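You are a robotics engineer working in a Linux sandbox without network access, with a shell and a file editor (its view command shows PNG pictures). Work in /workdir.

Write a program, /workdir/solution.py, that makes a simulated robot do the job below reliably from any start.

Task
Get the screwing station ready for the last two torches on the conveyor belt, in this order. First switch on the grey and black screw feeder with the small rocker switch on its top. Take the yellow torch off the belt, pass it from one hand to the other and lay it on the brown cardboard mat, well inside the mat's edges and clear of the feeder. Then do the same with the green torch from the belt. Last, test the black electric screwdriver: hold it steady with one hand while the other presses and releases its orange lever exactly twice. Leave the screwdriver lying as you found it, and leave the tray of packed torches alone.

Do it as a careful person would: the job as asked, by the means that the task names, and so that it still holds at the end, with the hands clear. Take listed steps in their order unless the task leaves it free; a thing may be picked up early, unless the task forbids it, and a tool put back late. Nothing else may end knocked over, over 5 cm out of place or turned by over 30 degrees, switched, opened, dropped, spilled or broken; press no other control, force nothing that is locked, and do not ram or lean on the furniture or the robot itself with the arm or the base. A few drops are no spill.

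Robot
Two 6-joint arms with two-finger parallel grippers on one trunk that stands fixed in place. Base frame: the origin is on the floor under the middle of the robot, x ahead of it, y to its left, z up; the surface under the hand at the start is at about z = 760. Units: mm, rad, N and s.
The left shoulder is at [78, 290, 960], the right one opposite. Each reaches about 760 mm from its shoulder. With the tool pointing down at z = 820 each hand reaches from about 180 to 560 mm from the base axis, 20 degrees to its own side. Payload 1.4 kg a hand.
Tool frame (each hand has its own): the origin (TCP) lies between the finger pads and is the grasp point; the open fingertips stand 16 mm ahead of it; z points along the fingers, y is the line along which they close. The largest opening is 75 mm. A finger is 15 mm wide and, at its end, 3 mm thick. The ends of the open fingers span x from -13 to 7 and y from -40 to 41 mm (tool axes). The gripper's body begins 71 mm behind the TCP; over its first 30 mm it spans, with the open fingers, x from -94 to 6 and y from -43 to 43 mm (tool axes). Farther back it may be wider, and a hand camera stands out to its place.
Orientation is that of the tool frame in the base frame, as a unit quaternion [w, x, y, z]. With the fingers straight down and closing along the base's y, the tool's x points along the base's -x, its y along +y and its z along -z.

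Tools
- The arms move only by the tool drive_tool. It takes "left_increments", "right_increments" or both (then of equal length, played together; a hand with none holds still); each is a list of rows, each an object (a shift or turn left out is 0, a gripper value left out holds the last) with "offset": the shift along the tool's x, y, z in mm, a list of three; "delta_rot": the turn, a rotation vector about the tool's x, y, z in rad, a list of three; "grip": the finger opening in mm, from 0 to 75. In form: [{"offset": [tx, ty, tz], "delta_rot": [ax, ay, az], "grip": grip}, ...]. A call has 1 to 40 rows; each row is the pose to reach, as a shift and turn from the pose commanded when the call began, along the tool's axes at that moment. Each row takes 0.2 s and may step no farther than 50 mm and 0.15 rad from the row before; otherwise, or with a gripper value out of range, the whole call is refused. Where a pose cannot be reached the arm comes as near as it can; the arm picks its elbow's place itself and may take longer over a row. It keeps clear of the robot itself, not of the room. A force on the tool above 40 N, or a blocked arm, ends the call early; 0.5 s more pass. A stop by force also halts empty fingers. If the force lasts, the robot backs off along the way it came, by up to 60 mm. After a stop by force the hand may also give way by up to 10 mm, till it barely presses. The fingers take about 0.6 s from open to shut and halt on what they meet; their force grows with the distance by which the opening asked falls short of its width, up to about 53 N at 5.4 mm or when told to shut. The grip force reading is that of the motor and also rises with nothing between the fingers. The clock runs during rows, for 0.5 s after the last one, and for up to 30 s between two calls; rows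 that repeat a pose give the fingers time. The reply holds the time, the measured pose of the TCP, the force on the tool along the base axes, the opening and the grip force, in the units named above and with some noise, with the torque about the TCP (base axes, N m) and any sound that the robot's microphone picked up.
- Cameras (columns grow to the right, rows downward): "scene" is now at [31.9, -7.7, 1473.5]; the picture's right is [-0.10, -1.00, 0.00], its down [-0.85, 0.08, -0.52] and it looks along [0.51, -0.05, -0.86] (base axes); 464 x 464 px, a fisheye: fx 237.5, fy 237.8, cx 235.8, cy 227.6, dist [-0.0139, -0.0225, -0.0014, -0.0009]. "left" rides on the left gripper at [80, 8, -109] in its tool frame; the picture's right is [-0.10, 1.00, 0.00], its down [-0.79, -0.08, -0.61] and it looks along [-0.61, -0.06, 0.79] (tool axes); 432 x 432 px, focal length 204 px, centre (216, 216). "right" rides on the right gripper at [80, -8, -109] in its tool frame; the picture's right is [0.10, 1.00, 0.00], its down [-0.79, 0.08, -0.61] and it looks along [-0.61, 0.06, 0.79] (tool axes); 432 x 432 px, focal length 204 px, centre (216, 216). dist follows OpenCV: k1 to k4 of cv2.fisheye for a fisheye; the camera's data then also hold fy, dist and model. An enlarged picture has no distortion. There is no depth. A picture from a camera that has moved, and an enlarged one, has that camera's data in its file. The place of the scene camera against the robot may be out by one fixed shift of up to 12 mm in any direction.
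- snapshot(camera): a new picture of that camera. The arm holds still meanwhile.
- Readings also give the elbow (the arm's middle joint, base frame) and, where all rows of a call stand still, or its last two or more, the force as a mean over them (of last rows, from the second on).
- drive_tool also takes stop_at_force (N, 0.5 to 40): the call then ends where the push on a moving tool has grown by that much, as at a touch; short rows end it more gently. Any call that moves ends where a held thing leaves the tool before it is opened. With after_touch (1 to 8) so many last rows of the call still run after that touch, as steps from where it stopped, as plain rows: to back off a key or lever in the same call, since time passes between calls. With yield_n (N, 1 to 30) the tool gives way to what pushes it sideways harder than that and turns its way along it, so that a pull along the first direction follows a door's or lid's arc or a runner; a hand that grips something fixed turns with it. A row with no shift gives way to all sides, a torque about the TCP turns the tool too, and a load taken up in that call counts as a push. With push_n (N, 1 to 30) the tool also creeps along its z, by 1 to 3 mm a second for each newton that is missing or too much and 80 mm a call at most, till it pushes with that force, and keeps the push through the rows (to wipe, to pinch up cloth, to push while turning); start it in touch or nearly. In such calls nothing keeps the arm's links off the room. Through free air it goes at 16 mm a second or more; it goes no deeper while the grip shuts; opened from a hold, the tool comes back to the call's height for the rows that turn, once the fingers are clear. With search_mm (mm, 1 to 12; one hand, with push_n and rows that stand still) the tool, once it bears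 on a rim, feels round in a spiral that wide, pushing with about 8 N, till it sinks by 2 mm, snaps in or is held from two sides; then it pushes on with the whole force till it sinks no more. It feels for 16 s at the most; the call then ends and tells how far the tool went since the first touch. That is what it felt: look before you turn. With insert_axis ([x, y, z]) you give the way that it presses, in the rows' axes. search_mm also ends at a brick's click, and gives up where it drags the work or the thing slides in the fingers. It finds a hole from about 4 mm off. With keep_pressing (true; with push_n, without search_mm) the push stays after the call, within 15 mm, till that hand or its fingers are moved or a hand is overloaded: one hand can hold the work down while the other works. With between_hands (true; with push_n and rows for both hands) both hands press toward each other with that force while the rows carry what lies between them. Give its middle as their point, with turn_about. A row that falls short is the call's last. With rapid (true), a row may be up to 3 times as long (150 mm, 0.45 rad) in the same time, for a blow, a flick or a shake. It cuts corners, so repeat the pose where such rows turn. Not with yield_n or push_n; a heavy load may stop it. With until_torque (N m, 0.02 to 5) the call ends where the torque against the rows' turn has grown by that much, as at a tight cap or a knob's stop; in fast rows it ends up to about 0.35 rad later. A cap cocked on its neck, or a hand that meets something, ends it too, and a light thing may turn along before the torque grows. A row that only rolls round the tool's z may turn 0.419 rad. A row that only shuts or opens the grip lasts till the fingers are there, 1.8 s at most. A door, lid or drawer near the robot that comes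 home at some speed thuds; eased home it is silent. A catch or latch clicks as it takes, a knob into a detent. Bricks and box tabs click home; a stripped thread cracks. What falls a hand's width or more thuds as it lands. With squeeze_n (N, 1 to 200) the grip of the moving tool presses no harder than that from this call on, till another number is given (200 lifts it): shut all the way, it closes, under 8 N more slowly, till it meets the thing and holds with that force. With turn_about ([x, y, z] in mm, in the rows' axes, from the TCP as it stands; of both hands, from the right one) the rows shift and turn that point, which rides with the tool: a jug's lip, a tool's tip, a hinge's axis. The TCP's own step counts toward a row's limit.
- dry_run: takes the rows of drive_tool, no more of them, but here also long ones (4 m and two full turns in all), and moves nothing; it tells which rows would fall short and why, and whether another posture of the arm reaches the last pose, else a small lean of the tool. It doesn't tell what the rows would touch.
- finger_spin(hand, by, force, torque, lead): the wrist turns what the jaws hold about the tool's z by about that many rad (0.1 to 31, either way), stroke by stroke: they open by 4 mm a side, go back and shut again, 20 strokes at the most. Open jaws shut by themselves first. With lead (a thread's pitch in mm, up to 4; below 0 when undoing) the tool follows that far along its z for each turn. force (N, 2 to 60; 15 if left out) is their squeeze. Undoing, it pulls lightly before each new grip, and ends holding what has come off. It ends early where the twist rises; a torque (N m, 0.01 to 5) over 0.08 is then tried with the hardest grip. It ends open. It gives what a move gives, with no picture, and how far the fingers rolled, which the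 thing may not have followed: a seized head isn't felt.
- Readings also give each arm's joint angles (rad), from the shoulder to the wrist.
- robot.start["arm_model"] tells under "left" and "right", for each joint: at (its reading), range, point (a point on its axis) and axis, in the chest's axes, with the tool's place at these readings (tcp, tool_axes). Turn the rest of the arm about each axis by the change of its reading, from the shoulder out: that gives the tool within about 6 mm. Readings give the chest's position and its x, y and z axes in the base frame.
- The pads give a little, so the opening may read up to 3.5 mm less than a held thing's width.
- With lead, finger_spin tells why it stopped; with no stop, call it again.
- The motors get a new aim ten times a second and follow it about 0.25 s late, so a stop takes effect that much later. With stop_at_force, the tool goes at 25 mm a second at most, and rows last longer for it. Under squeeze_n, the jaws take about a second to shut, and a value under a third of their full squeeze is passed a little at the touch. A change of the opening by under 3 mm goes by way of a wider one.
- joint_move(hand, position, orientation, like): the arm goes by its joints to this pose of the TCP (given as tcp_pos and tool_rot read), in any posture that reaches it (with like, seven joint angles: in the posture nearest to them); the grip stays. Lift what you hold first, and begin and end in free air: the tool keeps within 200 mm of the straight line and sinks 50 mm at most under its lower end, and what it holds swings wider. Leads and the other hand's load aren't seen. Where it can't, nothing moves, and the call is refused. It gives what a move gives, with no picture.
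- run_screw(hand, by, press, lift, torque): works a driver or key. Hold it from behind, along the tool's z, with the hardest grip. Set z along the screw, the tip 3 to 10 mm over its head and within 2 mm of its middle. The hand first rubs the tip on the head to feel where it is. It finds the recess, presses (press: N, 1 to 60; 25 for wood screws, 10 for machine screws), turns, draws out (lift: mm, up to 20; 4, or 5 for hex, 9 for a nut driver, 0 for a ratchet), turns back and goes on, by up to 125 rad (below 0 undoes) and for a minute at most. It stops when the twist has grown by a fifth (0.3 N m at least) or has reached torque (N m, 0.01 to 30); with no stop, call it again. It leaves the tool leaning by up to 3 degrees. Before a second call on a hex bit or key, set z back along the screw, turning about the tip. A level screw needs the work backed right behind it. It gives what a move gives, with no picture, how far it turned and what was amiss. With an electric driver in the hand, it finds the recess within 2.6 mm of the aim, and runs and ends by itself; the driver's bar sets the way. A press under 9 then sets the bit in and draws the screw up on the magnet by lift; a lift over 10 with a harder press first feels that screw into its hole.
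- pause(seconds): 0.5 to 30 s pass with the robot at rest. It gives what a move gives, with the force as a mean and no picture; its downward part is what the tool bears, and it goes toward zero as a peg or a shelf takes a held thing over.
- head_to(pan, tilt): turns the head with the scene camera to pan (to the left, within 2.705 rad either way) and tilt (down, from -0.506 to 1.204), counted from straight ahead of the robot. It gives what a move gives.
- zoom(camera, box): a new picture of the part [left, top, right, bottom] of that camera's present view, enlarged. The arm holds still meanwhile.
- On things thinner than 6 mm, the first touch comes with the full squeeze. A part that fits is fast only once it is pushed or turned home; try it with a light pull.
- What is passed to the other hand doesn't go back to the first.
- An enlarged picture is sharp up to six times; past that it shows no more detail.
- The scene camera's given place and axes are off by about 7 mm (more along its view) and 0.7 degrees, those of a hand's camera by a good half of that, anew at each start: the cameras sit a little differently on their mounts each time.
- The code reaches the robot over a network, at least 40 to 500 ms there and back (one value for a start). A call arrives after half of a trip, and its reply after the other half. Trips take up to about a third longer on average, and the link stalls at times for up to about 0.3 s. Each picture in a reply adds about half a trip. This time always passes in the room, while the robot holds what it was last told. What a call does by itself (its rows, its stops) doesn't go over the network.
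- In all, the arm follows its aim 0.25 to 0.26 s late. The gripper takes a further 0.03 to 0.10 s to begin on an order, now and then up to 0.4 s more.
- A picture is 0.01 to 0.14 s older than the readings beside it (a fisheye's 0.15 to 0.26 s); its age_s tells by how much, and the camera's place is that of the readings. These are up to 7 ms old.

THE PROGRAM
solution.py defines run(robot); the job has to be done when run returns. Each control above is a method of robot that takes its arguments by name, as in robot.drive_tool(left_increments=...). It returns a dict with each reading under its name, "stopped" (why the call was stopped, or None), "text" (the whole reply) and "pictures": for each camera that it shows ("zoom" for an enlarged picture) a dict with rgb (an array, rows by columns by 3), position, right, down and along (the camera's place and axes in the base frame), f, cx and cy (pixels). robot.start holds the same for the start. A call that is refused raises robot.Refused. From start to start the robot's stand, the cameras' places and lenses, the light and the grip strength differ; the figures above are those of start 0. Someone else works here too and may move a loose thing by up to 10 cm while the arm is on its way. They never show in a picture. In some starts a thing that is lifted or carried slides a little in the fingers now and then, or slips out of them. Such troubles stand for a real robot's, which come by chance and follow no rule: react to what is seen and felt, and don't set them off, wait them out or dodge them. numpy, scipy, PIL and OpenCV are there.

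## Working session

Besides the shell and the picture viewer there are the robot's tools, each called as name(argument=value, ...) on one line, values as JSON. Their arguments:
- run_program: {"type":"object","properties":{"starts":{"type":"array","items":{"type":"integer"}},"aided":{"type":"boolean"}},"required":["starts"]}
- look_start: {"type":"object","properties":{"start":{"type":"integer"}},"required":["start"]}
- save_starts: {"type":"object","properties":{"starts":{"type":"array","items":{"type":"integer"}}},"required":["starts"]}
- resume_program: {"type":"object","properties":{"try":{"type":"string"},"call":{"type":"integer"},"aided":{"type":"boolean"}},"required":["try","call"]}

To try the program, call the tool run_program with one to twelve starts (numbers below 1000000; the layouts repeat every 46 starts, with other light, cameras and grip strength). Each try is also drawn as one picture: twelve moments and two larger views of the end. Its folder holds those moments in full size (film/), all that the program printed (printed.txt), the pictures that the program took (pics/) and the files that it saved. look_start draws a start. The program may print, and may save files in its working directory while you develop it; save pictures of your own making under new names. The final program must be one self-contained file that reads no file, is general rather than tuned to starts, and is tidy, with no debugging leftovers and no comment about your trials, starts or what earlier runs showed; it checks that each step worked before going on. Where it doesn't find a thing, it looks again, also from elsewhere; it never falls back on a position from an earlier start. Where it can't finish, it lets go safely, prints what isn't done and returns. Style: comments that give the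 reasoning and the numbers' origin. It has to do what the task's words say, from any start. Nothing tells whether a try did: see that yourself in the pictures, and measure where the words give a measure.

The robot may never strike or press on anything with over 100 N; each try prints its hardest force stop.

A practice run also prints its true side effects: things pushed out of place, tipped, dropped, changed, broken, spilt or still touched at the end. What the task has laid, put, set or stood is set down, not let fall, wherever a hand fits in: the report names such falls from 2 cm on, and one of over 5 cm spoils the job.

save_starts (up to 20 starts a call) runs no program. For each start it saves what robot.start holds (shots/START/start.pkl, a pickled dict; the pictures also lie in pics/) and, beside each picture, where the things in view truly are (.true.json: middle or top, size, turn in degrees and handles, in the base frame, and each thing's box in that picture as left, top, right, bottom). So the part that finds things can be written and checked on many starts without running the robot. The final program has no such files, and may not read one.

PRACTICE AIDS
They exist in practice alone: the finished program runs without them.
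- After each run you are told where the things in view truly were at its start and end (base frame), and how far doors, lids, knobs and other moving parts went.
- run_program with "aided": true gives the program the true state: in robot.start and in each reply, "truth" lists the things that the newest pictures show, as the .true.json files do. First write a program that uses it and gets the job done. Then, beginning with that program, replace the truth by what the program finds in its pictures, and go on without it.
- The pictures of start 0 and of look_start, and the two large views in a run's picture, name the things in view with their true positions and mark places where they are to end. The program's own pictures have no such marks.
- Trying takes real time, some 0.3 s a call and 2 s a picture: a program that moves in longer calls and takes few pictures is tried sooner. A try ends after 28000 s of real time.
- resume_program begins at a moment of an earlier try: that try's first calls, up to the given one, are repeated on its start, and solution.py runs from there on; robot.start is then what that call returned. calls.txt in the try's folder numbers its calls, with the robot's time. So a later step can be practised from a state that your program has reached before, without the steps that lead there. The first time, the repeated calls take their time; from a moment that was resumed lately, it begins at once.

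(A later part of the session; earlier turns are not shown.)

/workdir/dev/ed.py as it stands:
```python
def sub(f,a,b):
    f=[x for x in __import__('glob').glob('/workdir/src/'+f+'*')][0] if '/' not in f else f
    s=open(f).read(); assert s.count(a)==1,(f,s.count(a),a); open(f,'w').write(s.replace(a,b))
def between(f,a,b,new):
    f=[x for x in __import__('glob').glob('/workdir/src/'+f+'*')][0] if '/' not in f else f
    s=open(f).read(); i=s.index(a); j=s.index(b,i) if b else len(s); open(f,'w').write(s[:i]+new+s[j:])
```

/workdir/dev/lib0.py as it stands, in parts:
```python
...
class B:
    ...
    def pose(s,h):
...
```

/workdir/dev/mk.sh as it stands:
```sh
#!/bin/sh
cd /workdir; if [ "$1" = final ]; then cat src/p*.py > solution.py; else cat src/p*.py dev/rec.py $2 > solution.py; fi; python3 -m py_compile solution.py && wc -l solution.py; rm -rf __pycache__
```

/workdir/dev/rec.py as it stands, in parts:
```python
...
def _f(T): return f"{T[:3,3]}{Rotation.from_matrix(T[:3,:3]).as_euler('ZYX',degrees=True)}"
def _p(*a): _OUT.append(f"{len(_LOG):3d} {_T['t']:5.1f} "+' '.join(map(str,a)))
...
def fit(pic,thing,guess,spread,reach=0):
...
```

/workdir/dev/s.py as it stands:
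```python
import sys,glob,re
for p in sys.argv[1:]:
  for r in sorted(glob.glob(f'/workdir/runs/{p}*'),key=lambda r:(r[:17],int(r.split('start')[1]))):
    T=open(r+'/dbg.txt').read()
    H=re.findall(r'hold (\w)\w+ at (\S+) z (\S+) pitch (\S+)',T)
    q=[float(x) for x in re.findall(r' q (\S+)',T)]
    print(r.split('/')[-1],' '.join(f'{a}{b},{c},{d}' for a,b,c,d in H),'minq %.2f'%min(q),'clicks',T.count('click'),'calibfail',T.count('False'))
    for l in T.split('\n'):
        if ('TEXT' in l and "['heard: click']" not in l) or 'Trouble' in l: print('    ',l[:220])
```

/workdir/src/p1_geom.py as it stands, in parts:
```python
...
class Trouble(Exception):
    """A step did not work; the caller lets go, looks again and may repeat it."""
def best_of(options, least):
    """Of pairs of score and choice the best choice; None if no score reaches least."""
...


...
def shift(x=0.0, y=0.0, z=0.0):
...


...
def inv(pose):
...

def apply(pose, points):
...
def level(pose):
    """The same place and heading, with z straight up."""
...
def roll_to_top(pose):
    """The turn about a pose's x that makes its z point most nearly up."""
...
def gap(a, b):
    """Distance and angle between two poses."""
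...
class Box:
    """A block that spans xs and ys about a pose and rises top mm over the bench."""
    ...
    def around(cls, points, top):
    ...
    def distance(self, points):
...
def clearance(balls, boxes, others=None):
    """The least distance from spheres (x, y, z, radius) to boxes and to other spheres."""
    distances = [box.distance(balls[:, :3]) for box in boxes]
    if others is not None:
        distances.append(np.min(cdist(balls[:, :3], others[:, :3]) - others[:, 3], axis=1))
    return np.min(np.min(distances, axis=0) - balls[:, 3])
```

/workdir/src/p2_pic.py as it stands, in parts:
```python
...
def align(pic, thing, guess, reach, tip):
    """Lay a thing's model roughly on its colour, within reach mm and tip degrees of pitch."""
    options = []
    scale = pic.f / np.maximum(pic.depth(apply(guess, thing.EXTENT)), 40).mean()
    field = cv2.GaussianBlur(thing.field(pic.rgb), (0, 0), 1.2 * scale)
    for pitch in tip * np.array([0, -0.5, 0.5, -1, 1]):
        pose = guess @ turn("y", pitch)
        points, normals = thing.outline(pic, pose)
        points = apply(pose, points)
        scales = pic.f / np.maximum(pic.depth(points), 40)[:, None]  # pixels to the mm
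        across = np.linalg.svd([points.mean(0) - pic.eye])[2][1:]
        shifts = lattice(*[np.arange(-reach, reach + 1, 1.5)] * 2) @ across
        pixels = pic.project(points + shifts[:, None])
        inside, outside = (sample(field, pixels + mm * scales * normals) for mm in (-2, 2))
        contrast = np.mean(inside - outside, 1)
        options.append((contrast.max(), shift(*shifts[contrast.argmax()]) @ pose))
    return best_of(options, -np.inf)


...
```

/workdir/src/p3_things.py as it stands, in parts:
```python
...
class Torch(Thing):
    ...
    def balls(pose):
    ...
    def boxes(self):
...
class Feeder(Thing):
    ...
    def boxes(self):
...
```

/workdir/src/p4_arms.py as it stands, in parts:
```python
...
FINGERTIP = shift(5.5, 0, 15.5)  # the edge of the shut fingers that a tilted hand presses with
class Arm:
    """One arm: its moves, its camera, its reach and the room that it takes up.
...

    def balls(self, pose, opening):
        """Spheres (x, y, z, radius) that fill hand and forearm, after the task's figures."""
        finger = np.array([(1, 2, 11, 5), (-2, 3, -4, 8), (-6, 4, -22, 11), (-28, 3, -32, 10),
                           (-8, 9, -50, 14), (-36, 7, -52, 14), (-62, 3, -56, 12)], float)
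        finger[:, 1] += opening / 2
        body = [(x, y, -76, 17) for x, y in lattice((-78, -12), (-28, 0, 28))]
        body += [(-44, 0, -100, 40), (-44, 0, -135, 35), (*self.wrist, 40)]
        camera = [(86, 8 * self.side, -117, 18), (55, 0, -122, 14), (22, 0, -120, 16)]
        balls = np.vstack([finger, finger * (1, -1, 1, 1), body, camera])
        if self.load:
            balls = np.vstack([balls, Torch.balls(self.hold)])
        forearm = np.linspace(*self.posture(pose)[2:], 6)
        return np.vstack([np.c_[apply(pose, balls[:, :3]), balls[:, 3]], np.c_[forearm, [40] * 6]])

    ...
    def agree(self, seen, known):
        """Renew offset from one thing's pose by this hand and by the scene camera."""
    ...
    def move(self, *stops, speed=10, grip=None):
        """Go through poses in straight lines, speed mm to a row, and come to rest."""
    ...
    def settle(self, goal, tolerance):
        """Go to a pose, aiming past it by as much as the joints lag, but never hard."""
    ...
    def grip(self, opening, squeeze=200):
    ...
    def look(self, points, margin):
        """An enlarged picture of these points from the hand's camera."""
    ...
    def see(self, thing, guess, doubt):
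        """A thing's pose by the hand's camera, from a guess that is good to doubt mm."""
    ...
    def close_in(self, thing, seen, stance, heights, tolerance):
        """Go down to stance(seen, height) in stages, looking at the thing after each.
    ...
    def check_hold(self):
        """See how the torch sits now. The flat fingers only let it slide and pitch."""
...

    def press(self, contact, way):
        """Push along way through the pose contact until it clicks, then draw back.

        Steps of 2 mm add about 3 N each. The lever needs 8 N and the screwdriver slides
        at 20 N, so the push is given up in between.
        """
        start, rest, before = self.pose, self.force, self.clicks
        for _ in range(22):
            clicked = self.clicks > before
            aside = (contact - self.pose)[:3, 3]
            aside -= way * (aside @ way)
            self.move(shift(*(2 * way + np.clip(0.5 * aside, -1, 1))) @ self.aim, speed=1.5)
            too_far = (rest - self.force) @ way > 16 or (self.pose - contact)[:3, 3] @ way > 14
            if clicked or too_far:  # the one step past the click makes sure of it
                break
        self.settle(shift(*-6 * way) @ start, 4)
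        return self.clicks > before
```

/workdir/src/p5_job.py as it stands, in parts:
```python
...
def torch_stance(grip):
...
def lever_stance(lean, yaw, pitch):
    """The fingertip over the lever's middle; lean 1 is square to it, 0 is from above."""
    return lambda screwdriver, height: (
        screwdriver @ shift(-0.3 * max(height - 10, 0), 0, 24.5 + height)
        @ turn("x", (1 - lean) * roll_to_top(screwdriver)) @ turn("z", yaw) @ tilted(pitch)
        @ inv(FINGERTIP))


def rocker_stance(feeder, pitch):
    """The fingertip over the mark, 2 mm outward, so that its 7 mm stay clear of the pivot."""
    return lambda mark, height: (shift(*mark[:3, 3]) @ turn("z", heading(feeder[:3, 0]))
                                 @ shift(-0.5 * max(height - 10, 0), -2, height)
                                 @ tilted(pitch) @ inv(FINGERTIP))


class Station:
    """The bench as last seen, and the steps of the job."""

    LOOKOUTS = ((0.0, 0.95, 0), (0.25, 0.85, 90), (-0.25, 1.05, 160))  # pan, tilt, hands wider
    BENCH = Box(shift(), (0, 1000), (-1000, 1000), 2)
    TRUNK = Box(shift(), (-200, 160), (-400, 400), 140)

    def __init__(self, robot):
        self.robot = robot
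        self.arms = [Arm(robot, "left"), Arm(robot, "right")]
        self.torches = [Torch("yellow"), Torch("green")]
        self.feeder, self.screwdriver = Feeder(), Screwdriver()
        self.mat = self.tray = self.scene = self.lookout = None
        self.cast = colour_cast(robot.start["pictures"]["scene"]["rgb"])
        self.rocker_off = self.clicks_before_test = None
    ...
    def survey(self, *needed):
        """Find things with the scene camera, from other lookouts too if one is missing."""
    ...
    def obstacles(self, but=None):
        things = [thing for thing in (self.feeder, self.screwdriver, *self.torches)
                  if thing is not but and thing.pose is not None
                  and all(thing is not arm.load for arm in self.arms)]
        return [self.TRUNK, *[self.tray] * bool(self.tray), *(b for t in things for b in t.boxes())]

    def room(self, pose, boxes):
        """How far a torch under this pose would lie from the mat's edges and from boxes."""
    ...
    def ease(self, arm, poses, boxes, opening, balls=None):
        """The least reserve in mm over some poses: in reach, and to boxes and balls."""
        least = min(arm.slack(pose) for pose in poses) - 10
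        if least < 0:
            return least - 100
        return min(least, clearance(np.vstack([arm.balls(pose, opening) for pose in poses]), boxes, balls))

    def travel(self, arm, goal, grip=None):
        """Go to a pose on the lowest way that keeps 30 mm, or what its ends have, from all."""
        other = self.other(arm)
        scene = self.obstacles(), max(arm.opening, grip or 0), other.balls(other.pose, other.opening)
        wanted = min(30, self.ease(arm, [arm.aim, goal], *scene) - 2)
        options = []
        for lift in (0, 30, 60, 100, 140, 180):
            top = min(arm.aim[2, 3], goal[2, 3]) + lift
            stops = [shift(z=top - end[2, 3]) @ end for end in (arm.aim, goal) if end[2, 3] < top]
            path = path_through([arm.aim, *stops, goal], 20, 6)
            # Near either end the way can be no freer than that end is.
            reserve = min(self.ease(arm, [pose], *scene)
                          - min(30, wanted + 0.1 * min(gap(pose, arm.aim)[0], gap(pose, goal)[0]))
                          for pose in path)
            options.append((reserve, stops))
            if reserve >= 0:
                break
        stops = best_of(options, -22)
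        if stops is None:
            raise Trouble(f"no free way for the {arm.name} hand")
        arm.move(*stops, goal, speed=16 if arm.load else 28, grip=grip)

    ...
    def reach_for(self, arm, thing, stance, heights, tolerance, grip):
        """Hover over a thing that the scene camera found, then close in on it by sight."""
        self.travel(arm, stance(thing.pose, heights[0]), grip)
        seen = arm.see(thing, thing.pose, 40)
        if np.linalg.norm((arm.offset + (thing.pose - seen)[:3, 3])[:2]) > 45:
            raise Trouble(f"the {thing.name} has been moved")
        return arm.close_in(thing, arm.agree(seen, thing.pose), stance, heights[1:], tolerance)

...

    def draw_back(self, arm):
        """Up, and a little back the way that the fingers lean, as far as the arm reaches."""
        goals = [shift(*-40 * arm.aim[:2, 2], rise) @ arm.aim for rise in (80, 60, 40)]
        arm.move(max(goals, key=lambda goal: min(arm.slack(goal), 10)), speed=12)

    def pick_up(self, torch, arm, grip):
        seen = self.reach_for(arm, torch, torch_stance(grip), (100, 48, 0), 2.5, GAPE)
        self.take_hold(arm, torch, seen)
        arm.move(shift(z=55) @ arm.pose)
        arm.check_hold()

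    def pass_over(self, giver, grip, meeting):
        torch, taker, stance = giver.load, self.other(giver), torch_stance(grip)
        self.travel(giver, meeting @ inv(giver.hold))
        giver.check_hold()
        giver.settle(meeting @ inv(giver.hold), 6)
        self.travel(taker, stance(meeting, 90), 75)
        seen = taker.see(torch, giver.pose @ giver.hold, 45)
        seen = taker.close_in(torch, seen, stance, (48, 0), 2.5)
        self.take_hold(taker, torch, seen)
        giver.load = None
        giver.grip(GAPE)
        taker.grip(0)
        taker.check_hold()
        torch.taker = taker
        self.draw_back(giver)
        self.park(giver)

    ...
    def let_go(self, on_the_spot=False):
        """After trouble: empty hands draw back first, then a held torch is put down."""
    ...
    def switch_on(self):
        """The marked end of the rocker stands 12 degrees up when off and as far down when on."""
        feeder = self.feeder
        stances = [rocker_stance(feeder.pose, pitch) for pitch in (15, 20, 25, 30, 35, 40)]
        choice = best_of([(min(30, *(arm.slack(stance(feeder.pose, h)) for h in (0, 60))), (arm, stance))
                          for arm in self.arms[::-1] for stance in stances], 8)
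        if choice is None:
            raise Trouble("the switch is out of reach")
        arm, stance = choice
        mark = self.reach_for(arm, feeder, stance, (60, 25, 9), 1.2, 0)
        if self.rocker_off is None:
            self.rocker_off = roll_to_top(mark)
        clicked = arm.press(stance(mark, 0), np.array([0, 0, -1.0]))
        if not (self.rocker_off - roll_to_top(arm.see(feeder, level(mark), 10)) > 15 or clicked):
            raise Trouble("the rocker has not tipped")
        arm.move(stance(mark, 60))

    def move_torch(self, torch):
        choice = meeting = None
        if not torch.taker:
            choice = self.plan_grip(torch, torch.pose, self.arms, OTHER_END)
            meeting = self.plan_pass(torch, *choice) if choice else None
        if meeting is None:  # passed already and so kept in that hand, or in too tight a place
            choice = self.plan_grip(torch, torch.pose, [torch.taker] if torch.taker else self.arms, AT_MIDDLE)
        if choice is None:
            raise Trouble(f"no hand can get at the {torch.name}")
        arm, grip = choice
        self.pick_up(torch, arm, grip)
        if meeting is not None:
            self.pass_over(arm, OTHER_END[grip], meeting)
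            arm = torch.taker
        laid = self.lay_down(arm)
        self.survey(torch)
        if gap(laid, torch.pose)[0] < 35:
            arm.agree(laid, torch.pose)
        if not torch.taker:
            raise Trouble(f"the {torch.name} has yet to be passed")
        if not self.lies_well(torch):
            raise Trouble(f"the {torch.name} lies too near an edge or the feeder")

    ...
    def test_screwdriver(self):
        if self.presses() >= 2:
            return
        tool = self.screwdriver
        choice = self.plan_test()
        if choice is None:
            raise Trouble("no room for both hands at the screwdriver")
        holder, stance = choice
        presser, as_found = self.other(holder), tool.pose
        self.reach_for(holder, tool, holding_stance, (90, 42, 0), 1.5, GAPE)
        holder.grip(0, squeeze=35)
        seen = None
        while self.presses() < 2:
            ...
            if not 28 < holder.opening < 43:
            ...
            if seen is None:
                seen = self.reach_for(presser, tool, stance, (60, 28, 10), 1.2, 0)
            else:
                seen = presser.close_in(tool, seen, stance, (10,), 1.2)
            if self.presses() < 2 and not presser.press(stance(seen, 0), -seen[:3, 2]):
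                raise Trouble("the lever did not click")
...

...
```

```bash
cd /workdir && python3 - <<'E'
import sys; sys.path.insert(0,'dev')
from ed import *
sub('p2','np.arange(-reach, reach + 1, 1.5)','np.arange(-reach, reach + 1, max(1.5, reach / 28))')
sub('p4','def press(self, contact, way):','def press(self, contact, way, depth):')
sub('p4','''        """Push along way through the pose contact until it clicks, then draw back.

        Steps of 2 mm add about 3 N each. The lever needs 8 N and the screwdriver slides
''','''        """Push along way, at most depth past the pose contact, until it clicks; draw back.

        A step of 2 mm adds 3 N at most. The lever needs 8 N and the screwdriver slides
''')
sub('p4','np.clip(0.5 * aside, -1, 1)','np.clip(0.7 * aside, -1.5, 1.5)')
sub('p4','@ way > 14','@ way > depth')
sub('p5','''    TRUNK = Box(shift(), (-200, 160), (-400, 400), 140)
''','')
sub('p5','[self.TRUNK, *[self.tray] * bool(self.tray), *(b for t in things for b in t.boxes())]','[self.tray] * bool(self.tray) + [box for thing in things for box in thing.boxes()]')
sub('p5','''        return min(least, clearance(np.vstack([arm.balls(pose, opening) for pose in poses]), boxes, balls))
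''','''        own = np.vstack([arm.balls(pose, opening) for pose in poses])
        return min(least, clearance(own, boxes, balls), clearance(own - (*arm.offset, 0), [self.TRUNK]))
''')
sub('p5','''    BENCH = Box(shift(), (0, 1000), (-1000, 1000), 2)
''','''    BENCH = Box(shift(), (0, 1000), (-1000, 1000), 2)
    TRUNK = Box(shift(), (-200, 165), (-400, 400), 140)  # as the robot itself keeps clear of it
''')
sub('p1','''    distances = [box.distance(balls[:, :3]) for box in boxes]
''','''    distances = [np.full(len(balls), np.inf)] + [box.distance(balls[:, :3]) for box in boxes]
''')
between('p5','''        seen = arm.see(thing, thing.pose, 40)''','''        return arm.close_in''','''        seen = arm.see(thing, thing.pose, 65)
        if np.hypot(*(thing.pose - seen)[:2, 3]) > 28:
            # It has been moved, or the cameras disagree. A new overview tells which.
            self.let_go()
            self.survey(thing)
            if gap(seen, thing.pose)[0] < 70:
                arm.agree(seen, thing.pose)
            raise Trouble(f"the {thing.name} is not quite where it was seen")
''')
between('p5','''    def draw_back''','''    def pick_up''','''    def draw_back(self, arm):
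        """Up, and a little back the way that the fingers lean, as far as there is room."""
        def reserve(step):
            return sum(min(15, self.ease(arm, [shift(*share * step) @ arm.aim], *self.around(arm)))
                       for share in (0.3, 0.6, 1))

        steps = [np.r_[-back * arm.aim[:2, 2], rise] for rise in (80, 60, 40) for back in (40, 20, 0)]
        arm.move(shift(*max(steps, key=reserve)) @ arm.aim, speed=12)

''')
sub('p5','''    def travel(self, arm, goal, grip=None):''','''    def around(self, arm, grip=None):
        """What ease needs to judge a move of this arm as things stand."""
        other = self.other(arm)
        return self.obstacles(), max(arm.opening, grip or 0), other.balls(other.pose, other.opening)

    def travel(self, arm, goal, grip=None):''')
sub('p5','''        other = self.other(arm)
        scene = self.obstacles(), max(arm.opening, grip or 0), other.balls(other.pose, other.opening)
''','''        scene = self.around(arm, grip)
''')
between('p5','''    def pass_over''','''        seen = taker.close_in(''','''    def pass_over(self, giver, grip, meeting):
        torch, taker = giver.load, self.other(giver)
        self.travel(giver, meeting @ inv(giver.hold))
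        giver.check_hold()
        giver.settle(meeting @ inv(giver.hold), 6)
        # The hands are meant to be 34 mm apart. If the torch has slid, the taker gives way.
        hand = giver.balls(meeting @ inv(giver.hold), giver.opening, loaded=False)
        stances = [torch_stance(np.add(grip, (k * np.sign(grip[0]), 0, k))) for k in range(8)]
        stance = best_of([(min(33, clearance(taker.balls(stance(meeting, 0), 75), [], hand)), stance)
                          for stance in stances], 27)
        if stance is None:
            raise Trouble(f"the {torch.name} has slid too far to be passed")
        self.travel(taker, stance(meeting, 90), 75)
        seen = taker.see(torch, giver.pose @ giver.hold, 60)
''')
sub('p4','def balls(self, pose, opening):','def balls(self, pose, opening, loaded=True):')
sub('p4','''        if self.load:
            balls''','''        if self.load and loaded:
            balls''')
between('p5','''        mark = self.reach_for(arm, feeder''','''    def move_torch''','''        mark = self.reach_for(arm, feeder, stance, (60, 28, 11), 1.2, 0)
        if self.rocker_off is None:
            self.rocker_off = roll_to_top(mark)
        if self.rocker_off - roll_to_top(mark) < 12:
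            arm.press(stance(mark, 0), np.array([0, 0, -1.0]), 6)
            mark = arm.see(feeder, level(mark), 10)
        if self.rocker_off - roll_to_top(mark) < 12:  # a click alone doesn't prove it
            raise Trouble("the rocker has not tipped")
        arm.move(stance(mark, 60))
        # Most of the offset is the scene camera's error, so the other arm starts from it too.
        self.other(arm).agree(shift(*self.other(arm).offset), shift(*arm.offset))

''')
sub('p5','stance(seen, 0), -seen[:3, 2]):','stance(seen, 0), -seen[:3, 2], 12):')
sub('p5','(60, 28, 10), 1.2, 0)','(60, 28, 12), 1.2, 0)')
sub('p5','stance, (10,), 1.2)','stance, (12,), 1.2)')
sub('p5','-0.3 * max(height - 10, 0)','-0.3 * max(height - 12, 0)')
sub('p5','-0.5 * max(height - 10, 0)','-0.5 * max(height - 12, 0)')
E
cat > dev/x_click.py <<'E'
_see=Arm.see
def _see2(s,thing,guess,doubt): _T['last']=thing,_see(s,thing,guess,doubt); return _T['last'][1]
Arm.see=_see2
_drive=Arm.drive
def _drive2(s,*a,**k):
    c=s.clicks; _drive(s,*a,**k)
    if s.clicks>c:
        th,g=_T['last']; g=level(g) if isinstance(th,Feeder) else g
        pic=s.look(apply(g,th.EXTENT),14); P,q=fit(pic,th,g,(5,5,5)+th.SWAY,10); _p('TIP in thing',th.name,_f(inv(P)@s.pose@FINGERTIP))
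Arm.drive=_drive2
E
sed -i "s/,'calibfail',T.count('False')/,'False',T.count('False')/" dev/s.py; sh dev/mk.sh dev dev/x_click.py
```

```text
1337 solution.py
```

run_program(starts=[13,21,22,23,24,25])

```text
start 13: the program ran to its end; ended at 55 s after 43 calls; force stops 0; side effects: none; picture: runs/015_start13/film.png
truly, at the start (base frame, mm): feeder power switch middle [571.0, -157.0, 904.0], turned to -12.0 degrees (shut -12.0, open 12.0); unscrewed torch middle [653.0, 100.0, 782.0], turned -90.0 degrees; taped cardboard mat top [435.0, 120.0, 762.0], turned -90.0 degrees; unscrewed torch middle [654.0, 220.0, 782.0], turned -90.0 degrees; electric screwdriver middle [376.0, -193.0, 782.0], turned -165.0 degrees; screwdriver lever middle [364.0, -196.0, 799.0], turned to -0.0 degrees (shut 0.0, open 4.0); torch plug slider middle [350.0, 303.0, 861.0], slid to 0.0 (shut 0.0, open 16.0); torch switch middle [436.0, 304.0, 873.0], slid to -0.0 (shut 0.0, open 5.0); screwed torch middle [413.0, 308.0, 853.0], turned 92.0 degrees; screwdriver bit middle [343.0, -65.0, 781.0], turned to -0.0 degrees (shut 0.0, open 360.0); screwed torch middle [379.0, 352.0, 824.0], turned -63.0 degrees; screw feeder middle [508.0, -108.0, 832.0], turned -94.0 degrees; screwed torch middle [425.0, 327.0, 791.0], turned -88.0 degrees; screwed torch middle [413.0, 404.0, 834.0], turned 86.0 degrees; screwed torch middle [377.0, 381.0, 788.0], turned -88.0 degrees; screw box middle [469.0, -293.0, 790.0], turned -88.0 degrees
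truly, at the end (base frame, mm): feeder power switch middle [571.0, -157.0, 904.0], turned to 12.0 degrees (shut -12.0, open 12.0); unscrewed torch middle [653.0, 100.0, 782.0], turned -90.0 degrees; taped cardboard mat top [435.0, 120.0, 762.0], turned -90.0 degrees; unscrewed torch middle [654.0, 220.0, 782.0], turned -90.0 degrees; electric screwdriver middle [376.0, -193.0, 782.0], turned -165.0 degrees; screwdriver lever middle [364.0, -196.0, 799.0], turned to -0.0 degrees (shut 0.0, open 4.0); screw middle [545.0, -121.0, 840.0], turned -30.0 degrees; screw feeder middle [508.0, -108.0, 832.0], turned -94.0 degrees; screwed torch middle [413.0, 308.0, 853.0], turned 92.0 degrees; screwed torch middle [413.0, 404.0, 834.0], turned 86.0 degrees; torch plug slider middle [350.0, 303.0, 861.0], slid to 0.0 (shut 0.0, open 16.0); screwed torch middle [379.0, 352.0, 824.0], turned -63.0 degrees; screwed torch middle [376.0, 444.0, 826.0], turned -61.0 degrees; screwed torch middle [425.0, 327.0, 791.0], turned -88.0 degrees; screw box middle [469.0, -293.0, 790.0], turned -88.0 degrees; screwed torch middle [377.0, 381.0, 788.0], turned -88.0 degrees
truly, parts that move: feeder power switch turns from -12 (shut) to 12 (open) degrees: -12 at the start, -12 to 12 on the way, 12 at the end; screwdriver lever turns from 0 (shut) to 4 (open) degrees: -0 at the start, -0 to -0 on the way, -0 at the end; torch plug slider slides from 0 (shut) to 16 (open) mm: 0 at the start, 0 to 0 on the way, 0 at the end; torch switch slides from 0 (shut) to 5 (open) mm: -0 at the start, -0 to -0 on the way, -0 at the end; screwdriver bit turns from 0 (shut) to 360 (open) degrees: -0 at the start, -0 to -0 on the way, -0 at the end
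Trouble (switch on the feeder): the feeder's switch is not quite where it was seen
solution.py", line 1157, in switch_on
    arm.press(stance(mark, 0), np.array([0, 0, -1.0]), 6)
    ~~~~~~~~~^^^^^^^^^^^^^^^^^^^^^^^^^^^^^^^^^^^^^^^^^^^^
  File "solution.py", line 1306, in g
    pre and pre(s,*a,**k); n=len(_LOG); t=_tm.process_time(); r=f(s,*a,**k); _T['n']=len(_LOG)-n; _T['cpu']=round(_tm.process_time()-t,1); post and post(s,r,*a,**k); return r
                                                                                                                                                    ~~~~^^^^^^^^^^^^
TypeError: <lambda>() takes 4 positional arguments but 5 were given

start 21: the program ran to its end; ended at 45 s after 33 calls; force stops 0; side effects: none; picture: runs/015_start21/film.png
truly, at the start (base frame, mm): feeder power switch middle [471.0, -157.0, 904.0], turned to -12.0 degrees (shut -12.0, open 12.0); unscrewed torch middle [553.0, 100.0, 782.0], turned -90.0 degrees; taped cardboard mat top [335.0, 120.0, 762.0], turned -90.0 degrees; unscrewed torch middle [554.0, 220.0, 782.0], turned -90.0 degrees; electric screwdriver middle [276.0, -193.0, 782.0], turned -165.0 degrees; screwdriver lever middle [264.0, -196.0, 799.0], turned to -0.0 degrees (shut 0.0, open 4.0); torch switch middle [345.0, 307.0, 872.0], slid to -0.0 (shut 0.0, open 5.0); direction switch middle [285.0, -263.0, 795.0], slid to 0.0 (shut 0.0, open 6.0); torch plug slider middle [260.0, 307.0, 860.0], slid to 0.0 (shut 0.0, open 16.0); screwed torch middle [322.0, 311.0, 853.0], turned 92.0 degrees; screw box middle [369.0, -293.0, 790.0], turned -88.0 degrees; feeder plug middle [459.0, -420.0, 845.0], turned -90.0 degrees; bit box middle [290.0, -425.0,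 771.0], turned -94.0 degrees; spare bit middle [304.0, -425.0, 766.0], turned 179.0 degrees; spare bit middle [290.0, -425.0, 766.0], turned 176.0 degrees; screwed torch middle [280.0, 353.0, 824.0], turned -62.0 degrees
truly, at the end (base frame, mm): feeder power switch middle [471.0, -157.0, 904.0], turned to 12.0 degrees (shut -12.0, open 12.0); unscrewed torch middle [553.0, 100.0, 782.0], turned -90.0 degrees; taped cardboard mat top [335.0, 120.0, 762.0], turned -90.0 degrees; unscrewed torch middle [554.0, 220.0, 782.0], turned -90.0 degrees; electric screwdriver middle [276.0, -193.0, 782.0], turned -165.0 degrees; screwdriver lever middle [264.0, -196.0, 799.0], turned to -0.0 degrees (shut 0.0, open 4.0); screw middle [443.0, -149.0, 840.0], turned -101.0 degrees; screw middle [436.0, -139.0, 840.0], turned 46.0 degrees; screw middle [428.0, -151.0, 840.0], turned 34.0 degrees; screw middle [445.0, -120.0, 840.0], turned -30.0 degrees; screw middle [434.0, -132.0, 840.0], turned 121.0 degrees; screw middle [427.0, -135.0, 840.0], turned -174.0 degrees; screw middle [435.0, -122.0, 840.0], turned 53.0 degrees; screw middle [422.0, -141.0, 840.0], turned -118.0 degrees; screw middle [420.0, -152.0, 840.0], turned -71.0 degrees; screw middle [416.0, -146.0, 840.0], turned -4.0 degrees
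truly, parts that move: feeder power switch turns from -12 (shut) to 12 (open) degrees: -12 at the start, -12 to 12 on the way, 12 at the end; screwdriver lever turns from 0 (shut) to 4 (open) degrees: -0 at the start, -0 to -0 on the way, -0 at the end; torch switch slides from 0 (shut) to 5 (open) mm: -0 at the start, -0 to -0 on the way, -0 at the end; direction switch slides from 0 (shut) to 6 (open) mm: 0 at the start, 0 to 0 on the way, 0 at the end; torch plug slider slides from 0 (shut) to 16 (open) mm: 0 at the start, 0 to 0 on the way, 0 at the end
solution.py", line 1157, in switch_on
    arm.press(stance(mark, 0), np.array([0, 0, -1.0]), 6)
    ~~~~~~~~~^^^^^^^^^^^^^^^^^^^^^^^^^^^^^^^^^^^^^^^^^^^^
  File "solution.py", line 1306, in g
    pre and pre(s,*a,**k); n=len(_LOG); t=_tm.process_time(); r=f(s,*a,**k); _T['n']=len(_LOG)-n; _T['cpu']=round(_tm.process_time()-t,1); post and post(s,r,*a,**k); return r
                                                                                                                                                    ~~~~^^^^^^^^^^^^
TypeError: <lambda>() takes 4 positional arguments but 5 were given

start 22: the program ran to its end; ended at 26 s after 26 calls; force stops 0; side effects: none; picture: runs/015_start22/film.png
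truly, at the start (base frame, mm): feeder power switch middle [521.0, -207.0, 904.0], turned to -12.0 degrees (shut -12.0, open 12.0); unscrewed torch middle [603.0, 50.0, 782.0], turned -90.0 degrees; taped cardboard mat top [385.0, 70.0, 762.0], turned -90.0 degrees; unscrewed torch middle [604.0, 170.0, 782.0], turned -90.0 degrees; electric screwdriver middle [326.0, -243.0, 782.0], turned -165.0 degrees; screwdriver lever middle [314.0, -246.0, 799.0], turned to -0.0 degrees (shut 0.0, open 4.0); torch plug slider middle [300.0, 253.0, 861.0], slid to 0.0 (shut 0.0, open 16.0); torch switch middle [386.0, 254.0, 873.0], slid to -0.0 (shut 0.0, open 5.0); screwdriver bit middle [293.0, -115.0, 781.0], turned to -0.0 degrees (shut 0.0, open 360.0); screwed torch middle [363.0, 258.0, 853.0], turned 92.0 degrees; screw feeder middle [458.0, -158.0, 832.0], turned -94.0 degrees; screwed torch middle [329.0, 302.0, 824.0], turned -63.0 degrees; screwed torch middle [375.0, 277.0, 791.0], turned -88.0 degrees; screw box middle [419.0, -343.0, 790.0], turned -88.0 degrees; screwed torch middle [363.0, 354.0, 834.0], turned 86.0 degrees; screwed torch middle [327.0, 331.0, 788.0], turned -88.0 degrees
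truly, at the end (base frame, mm): feeder power switch middle [521.0, -207.0, 904.0], turned to 12.0 degrees (shut -12.0, open 12.0); unscrewed torch middle [603.0, 50.0, 782.0], turned -90.0 degrees; taped cardboard mat top [385.0, 70.0, 762.0], turned -90.0 degrees; unscrewed torch middle [604.0, 170.0, 782.0], turned -90.0 degrees; electric screwdriver middle [326.0, -243.0, 782.0], turned -165.0 degrees; screwdriver lever middle [314.0, -246.0, 799.0], turned to -0.0 degrees (shut 0.0, open 4.0); screw middle [493.0, -199.0, 840.0], turned -101.0 degrees; screw middle [486.0, -189.0, 840.0], turned 46.0 degrees; screw middle [478.0, -201.0, 840.0], turned 34.0 degrees; screw middle [495.0, -171.0, 840.0], turned -30.0 degrees; screw middle [484.0, -182.0, 840.0], turned 121.0 degrees; screw middle [477.0, -185.0, 840.0], turned -174.0 degrees; screw middle [485.0, -172.0, 840.0], turned 53.0 degrees; screw middle [472.0, -191.0, 840.0], turned -118.0 degrees; screw middle [470.0, -202.0, 840.0], turned -71.0 degrees; screw middle [466.0, -196.0, 840.0], turned -4.0 degrees
truly, parts that move: feeder power switch turns from -12 (shut) to 12 (open) degrees: -12 at the start, -12 to 12 on the way, 12 at the end; screwdriver lever turns from 0 (shut) to 4 (open) degrees: -0 at the start, -0 to -0 on the way, -0 at the end; torch plug slider slides from 0 (shut) to 16 (open) mm: 0 at the start, 0 to 0 on the way, 0 at the end; torch switch slides from 0 (shut) to 5 (open) mm: -0 at the start, -0 to -0 on the way, -0 at the end; screwdriver bit turns from 0 (shut) to 360 (open) degrees: -0 at the start, -0 to -0 on the way, -0 at the end
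solution.py", line 1157, in switch_on
    arm.press(stance(mark, 0), np.array([0, 0, -1.0]), 6)
    ~~~~~~~~~^^^^^^^^^^^^^^^^^^^^^^^^^^^^^^^^^^^^^^^^^^^^
  File "solution.py", line 1306, in g
    pre and pre(s,*a,**k); n=len(_LOG); t=_tm.process_time(); r=f(s,*a,**k); _T['n']=len(_LOG)-n; _T['cpu']=round(_tm.process_time()-t,1); post and post(s,r,*a,**k); return r
                                                                                                                                                    ~~~~^^^^^^^^^^^^
TypeError: <lambda>() takes 4 positional arguments but 5 were given

start 23: the program ran to its end; ended at 43 s after 38 calls; force stops 0; side effects: none; picture: runs/015_start23/film.png
truly, at the start (base frame, mm): unscrewed torch middle [653.0, 100.0, 782.0], turned -90.0 degrees; taped cardboard mat top [435.0, 120.0, 762.0], turned -90.0 degrees; unscrewed torch middle [654.0, 220.0, 782.0], turned -90.0 degrees; electric screwdriver middle [376.0, -193.0, 782.0], turned -165.0 degrees; screwdriver lever middle [364.0, -196.0, 799.0], turned to -0.0 degrees (shut 0.0, open 4.0); screwdriver cord middle [317.0, -551.0, 766.0]; torch plug slider middle [350.0, 303.0, 861.0], slid to 0.0 (shut 0.0, open 16.0); spare bit middle [377.0, -425.0, 766.0], turned 173.0 degrees; bit box middle [390.0, -425.0, 771.0], turned -94.0 degrees; spare bit middle [390.0, -425.0, 766.0], turned 176.0 degrees; spare bit middle [403.0, -425.0, 766.0], turned 179.0 degrees; screwdriver bit middle [343.0, -65.0, 781.0], turned to -0.0 degrees (shut 0.0, open 360.0); screwed torch middle [413.0, 308.0, 853.0], turned 92.0 degrees; torch switch middle [436.0, 304.0, 873.0], slid to -0.0 (shut 0.0, open 5.0); count slip middle [420.0, -530.0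, 761.0], its own corners [[373.0, -486.0, 760.0], [363.0, -559.0, 760.0], [467.0, -574.0, 760.0], [477.0, -501.0, 760.0]], 100% lying open; feeder plug middle [559.0, -420.0, 845.0], turned -90.0 degrees
truly, at the end (base frame, mm): feeder power switch middle [571.0, -157.0, 904.0], turned to 12.0 degrees (shut -12.0, open 12.0); unscrewed torch middle [653.0, 100.0, 782.0], turned -90.0 degrees; taped cardboard mat top [435.0, 120.0, 762.0], turned -90.0 degrees; unscrewed torch middle [654.0, 220.0, 782.0], turned -90.0 degrees; electric screwdriver middle [376.0, -193.0, 782.0], turned -165.0 degrees; screwdriver lever middle [364.0, -196.0, 799.0], turned to -0.0 degrees (shut 0.0, open 4.0); screw middle [543.0, -149.0, 840.0], turned -101.0 degrees; screw middle [545.0, -121.0, 840.0], turned -30.0 degrees; torch switch middle [436.0, 304.0, 873.0], slid to -0.0 (shut 0.0, open 5.0); screw feeder middle [508.0, -108.0, 832.0], turned -94.0 degrees; screwed torch middle [413.0, 308.0, 853.0], turned 92.0 degrees; screwed torch middle [413.0, 404.0, 834.0], turned 86.0 degrees; torch plug slider middle [350.0, 303.0, 861.0], slid to 0.0 (shut 0.0, open 16.0); screwed torch middle [379.0, 352.0, 824.0], turned -63.0 degrees; screwed torch middle [376.0, 444.0, 826.0], turned -61.0 degrees; screwed torch middle [425.0, 327.0, 791.0], turned -88.0 degrees
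truly, parts that move: screwdriver lever turns from 0 (shut) to 4 (open) degrees: -0 at the start, -0 to -0 on the way, -0 at the end; torch plug slider slides from 0 (shut) to 16 (open) mm: 0 at the start, 0 to 0 on the way, 0 at the end; screwdriver bit turns from 0 (shut) to 360 (open) degrees: -0 at the start, -0 to -0 on the way, -0 at the end; torch switch slides from 0 (shut) to 5 (open) mm: -0 at the start, -0 to -0 on the way, -0 at the end; feeder power switch turns from -12 (shut) to 12 (open) degrees: -12 at the start, -12 to 12 on the way, 12 at the end
solution.py", line 1157, in switch_on
    arm.press(stance(mark, 0), np.array([0, 0, -1.0]), 6)
    ~~~~~~~~~^^^^^^^^^^^^^^^^^^^^^^^^^^^^^^^^^^^^^^^^^^^^
  File "solution.py", line 1306, in g
    pre and pre(s,*a,**k); n=len(_LOG); t=_tm.process_time(); r=f(s,*a,**k); _T['n']=len(_LOG)-n; _T['cpu']=round(_tm.process_time()-t,1); post and post(s,r,*a,**k); return r
                                                                                                                                                    ~~~~^^^^^^^^^^^^
TypeError: <lambda>() takes 4 positional arguments but 5 were given

start 24: the program ran to its end; ended at 30 s after 24 calls; force stops 0; side effects: none; picture: runs/015_start24/film.png
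truly, at the start (base frame, mm): feeder power switch middle [521.0, -157.0, 904.0], turned to -12.0 degrees (shut -12.0, open 12.0); unscrewed torch middle [603.0, 100.0, 782.0], turned -90.0 degrees; taped cardboard mat top [385.0, 120.0, 762.0], turned -90.0 degrees; unscrewed torch middle [604.0, 220.0, 782.0], turned -90.0 degrees; electric screwdriver middle [326.0, -193.0, 782.0], turned -165.0 degrees; screwdriver lever middle [314.0, -196.0, 799.0], turned to -0.0 degrees (shut 0.0, open 4.0); torch plug slider middle [300.0, 303.0, 861.0], slid to 0.0 (shut 0.0, open 16.0); torch switch middle [386.0, 304.0, 873.0], slid to -0.0 (shut 0.0, open 5.0); screwed torch middle [363.0, 308.0, 853.0], turned 92.0 degrees; spare bit middle [327.0, -425.0, 766.0], turned 173.0 degrees; bit box middle [340.0, -425.0, 771.0], turned -94.0 degrees; spare bit middle [340.0, -425.0, 766.0], turned 176.0 degrees; screwdriver cord middle [267.0, -551.0, 766.0]; spare bit middle [353.0, -425.0, 766.0], turned 179.0 degrees; count slip middle [370.0, -530.0, 761.0], its own corners [[323.0, -486.0, 760.0], [313.0, -559.0, 760.0], [417.0, -574.0, 760.0], [427.0, -501.0, 760.0]], 100% lying open; screwed torch middle [329.0, 352.0, 824.0], turned -63.0 degrees
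truly, at the end (base frame, mm): feeder power switch middle [521.0, -157.0, 904.0], turned to 12.0 degrees (shut -12.0, open 12.0); unscrewed torch middle [603.0, 100.0, 782.0], turned -90.0 degrees; taped cardboard mat top [385.0, 120.0, 762.0], turned -90.0 degrees; unscrewed torch middle [604.0, 220.0, 782.0], turned -90.0 degrees; electric screwdriver middle [326.0, -193.0, 782.0], turned -165.0 degrees; screwdriver lever middle [314.0, -196.0, 799.0], turned to -0.0 degrees (shut 0.0, open 4.0); screw middle [493.0, -149.0, 840.0], turned -101.0 degrees; screw middle [486.0, -139.0, 840.0], turned 46.0 degrees; screw middle [478.0, -151.0, 840.0], turned 34.0 degrees; screw middle [495.0, -121.0, 840.0], turned -30.0 degrees; screw middle [484.0, -132.0, 840.0], turned 121.0 degrees; screw middle [477.0, -135.0, 840.0], turned -174.0 degrees; screw middle [485.0, -122.0, 840.0], turned 53.0 degrees; screw middle [472.0, -141.0, 840.0], turned -118.0 degrees; screw middle [470.0, -152.0, 840.0], turned -71.0 degrees; screw middle [469.0, -130.0, 840.0], turned -133.0 degrees
truly, parts that move: feeder power switch turns from -12 (shut) to 12 (open) degrees: -12 at the start, -12 to 12 on the way, 12 at the end; screwdriver lever turns from 0 (shut) to 4 (open) degrees: -0 at the start, -0 to -0 on the way, -0 at the end; torch plug slider slides from 0 (shut) to 16 (open) mm: 0 at the start, 0 to 0 on the way, 0 at the end; torch switch slides from 0 (shut) to 5 (open) mm: -0 at the start, -0 to -0 on the way, -0 at the end
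solution.py", line 1157, in switch_on
    arm.press(stance(mark, 0), np.array([0, 0, -1.0]), 6)
    ~~~~~~~~~^^^^^^^^^^^^^^^^^^^^^^^^^^^^^^^^^^^^^^^^^^^^
  File "solution.py", line 1306, in g
    pre and pre(s,*a,**k); n=len(_LOG); t=_tm.process_time(); r=f(s,*a,**k); _T['n']=len(_LOG)-n; _T['cpu']=round(_tm.process_time()-t,1); post and post(s,r,*a,**k); return r
                                                                                                                                                    ~~~~^^^^^^^^^^^^
TypeError: <lambda>() takes 4 positional arguments but 5 were given

start 25: the program ran to its end; ended at 35 s after 26 calls; force stops 0; side effects: none; picture: runs/015_start25/film.png
truly, at the start (base frame, mm): feeder power switch middle [521.0, -107.0, 904.0], turned to -12.0 degrees (shut -12.0, open 12.0); unscrewed torch middle [603.0, 150.0, 782.0], turned -90.0 degrees; taped cardboard mat top [385.0, 170.0, 762.0], turned -90.0 degrees; unscrewed torch middle [604.0, 270.0, 782.0], turned -90.0 degrees; electric screwdriver middle [326.0, -143.0, 782.0], turned -165.0 degrees; screwdriver lever middle [314.0, -146.0, 799.0], turned to -0.0 degrees (shut 0.0, open 4.0); torch plug slider middle [300.0, 353.0, 861.0], slid to 0.0 (shut 0.0, open 16.0); torch switch middle [386.0, 354.0, 873.0], slid to -0.0 (shut 0.0, open 5.0); screwed torch middle [363.0, 358.0, 853.0], turned 92.0 degrees; screwdriver cord middle [267.0, -501.0, 766.0]; spare bit middle [327.0, -375.0, 766.0], turned 173.0 degrees; bit box middle [340.0, -375.0, 771.0], turned -94.0 degrees; screwed torch middle [329.0, 402.0, 824.0], turned -63.0 degrees; spare bit middle [340.0, -375.0, 766.0], turned 176.0 degrees; spare bit middle [353.0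, -375.0, 766.0], turned 179.0 degrees; count slip middle [370.0, -480.0, 761.0], its own corners [[323.0, -436.0, 760.0], [313.0, -509.0, 760.0], [417.0, -524.0, 760.0], [427.0, -451.0, 760.0]], 100% lying open
truly, at the end (base frame, mm): feeder power switch middle [521.0, -107.0, 904.0], turned to 12.0 degrees (shut -12.0, open 12.0); unscrewed torch middle [603.0, 150.0, 782.0], turned -90.0 degrees; taped cardboard mat top [385.0, 170.0, 762.0], turned -90.0 degrees; unscrewed torch middle [604.0, 270.0, 782.0], turned -90.0 degrees; electric screwdriver middle [326.0, -143.0, 782.0], turned -165.0 degrees; screwdriver lever middle [314.0, -146.0, 799.0], turned to -0.0 degrees (shut 0.0, open 4.0); screw middle [493.0, -99.0, 840.0], turned -101.0 degrees; screw middle [486.0, -89.0, 840.0], turned 46.0 degrees; screw middle [478.0, -101.0, 840.0], turned 34.0 degrees; screw middle [484.0, -82.0, 840.0], turned 121.0 degrees; screw middle [495.0, -71.0, 840.0], turned -30.0 degrees; screw middle [477.0, -85.0, 840.0], turned -174.0 degrees; screw middle [472.0, -91.0, 840.0], turned -118.0 degrees; screw middle [485.0, -72.0, 840.0], turned 53.0 degrees; screw feeder middle [458.0, -58.0, 832.0], turned -94.0 degrees; torch switch middle [386.0, 354.0, 873.0], slid to -0.0 (shut 0.0, open 5.0)
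truly, parts that move: feeder power switch turns from -12 (shut) to 12 (open) degrees: -12 at the start, -12 to 12 on the way, 12 at the end; screwdriver lever turns from 0 (shut) to 4 (open) degrees: -0 at the start, -0 to -0 on the way, -0 at the end; torch plug slider slides from 0 (shut) to 16 (open) mm: 0 at the start, 0 to 0 on the way, 0 at the end; torch switch slides from 0 (shut) to 5 (open) mm: -0 at the start, -0 to -0 on the way, -0 at the end; direction switch slides from 0 (shut) to 6 (open) mm: 0 at the start, 0 to 0 on the way, 0 at the end
solution.py", line 1157, in switch_on
    arm.press(stance(mark, 0), np.array([0, 0, -1.0]), 6)
    ~~~~~~~~~^^^^^^^^^^^^^^^^^^^^^^^^^^^^^^^^^^^^^^^^^^^^
  File "solution.py", line 1306, in g
    pre and pre(s,*a,**k); n=len(_LOG); t=_tm.process_time(); r=f(s,*a,**k); _T['n']=len(_LOG)-n; _T['cpu']=round(_tm.process_time()-t,1); post and post(s,r,*a,**k); return r
                                                                                                                                                    ~~~~^^^^^^^^^^^^
TypeError: <lambda>() takes 4 positional arguments but 5 were given
```

```bash
cd /workdir && python3 dev/s.py 015; grep -h TIP runs/015*/dbg.txt | cut -c23- | sort
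```

```text
015_start13  minq 1.00 clicks 1 False 0
      15  19.2 ## Trouble (switch on the feeder): the feeder's switch is not quite where it was seen
015_start21  minq 1.00 clicks 1 False 0
015_start22  minq 1.00 clicks 1 False 0
015_start23  minq 1.00 clicks 1 False 0
015_start24  minq 1.00 clicks 1 False 0
015_start25  minq 1.00 clicks 1 False 0
 feeder's switch [ 0.8 -1.5  2.5][-179.7   14.3 -168.1]
 feeder's switch [ 1.7 -1.6  2.4][-176.3   15.3 -167.1]
 feeder's switch [ 2.2 -0.7  1.9][-172.1   20.1 -164.6]
 feeder's switch [ 2.9 -0.8  3.6][-178.5   24.7 -169.2]
 feeder's switch [ 3.  -0.2  1.5][-173.1   33.8 -170.2]
 feeder's switch [ 3.8 -0.5  1.7][-169.1   34.5 -162.1]
```

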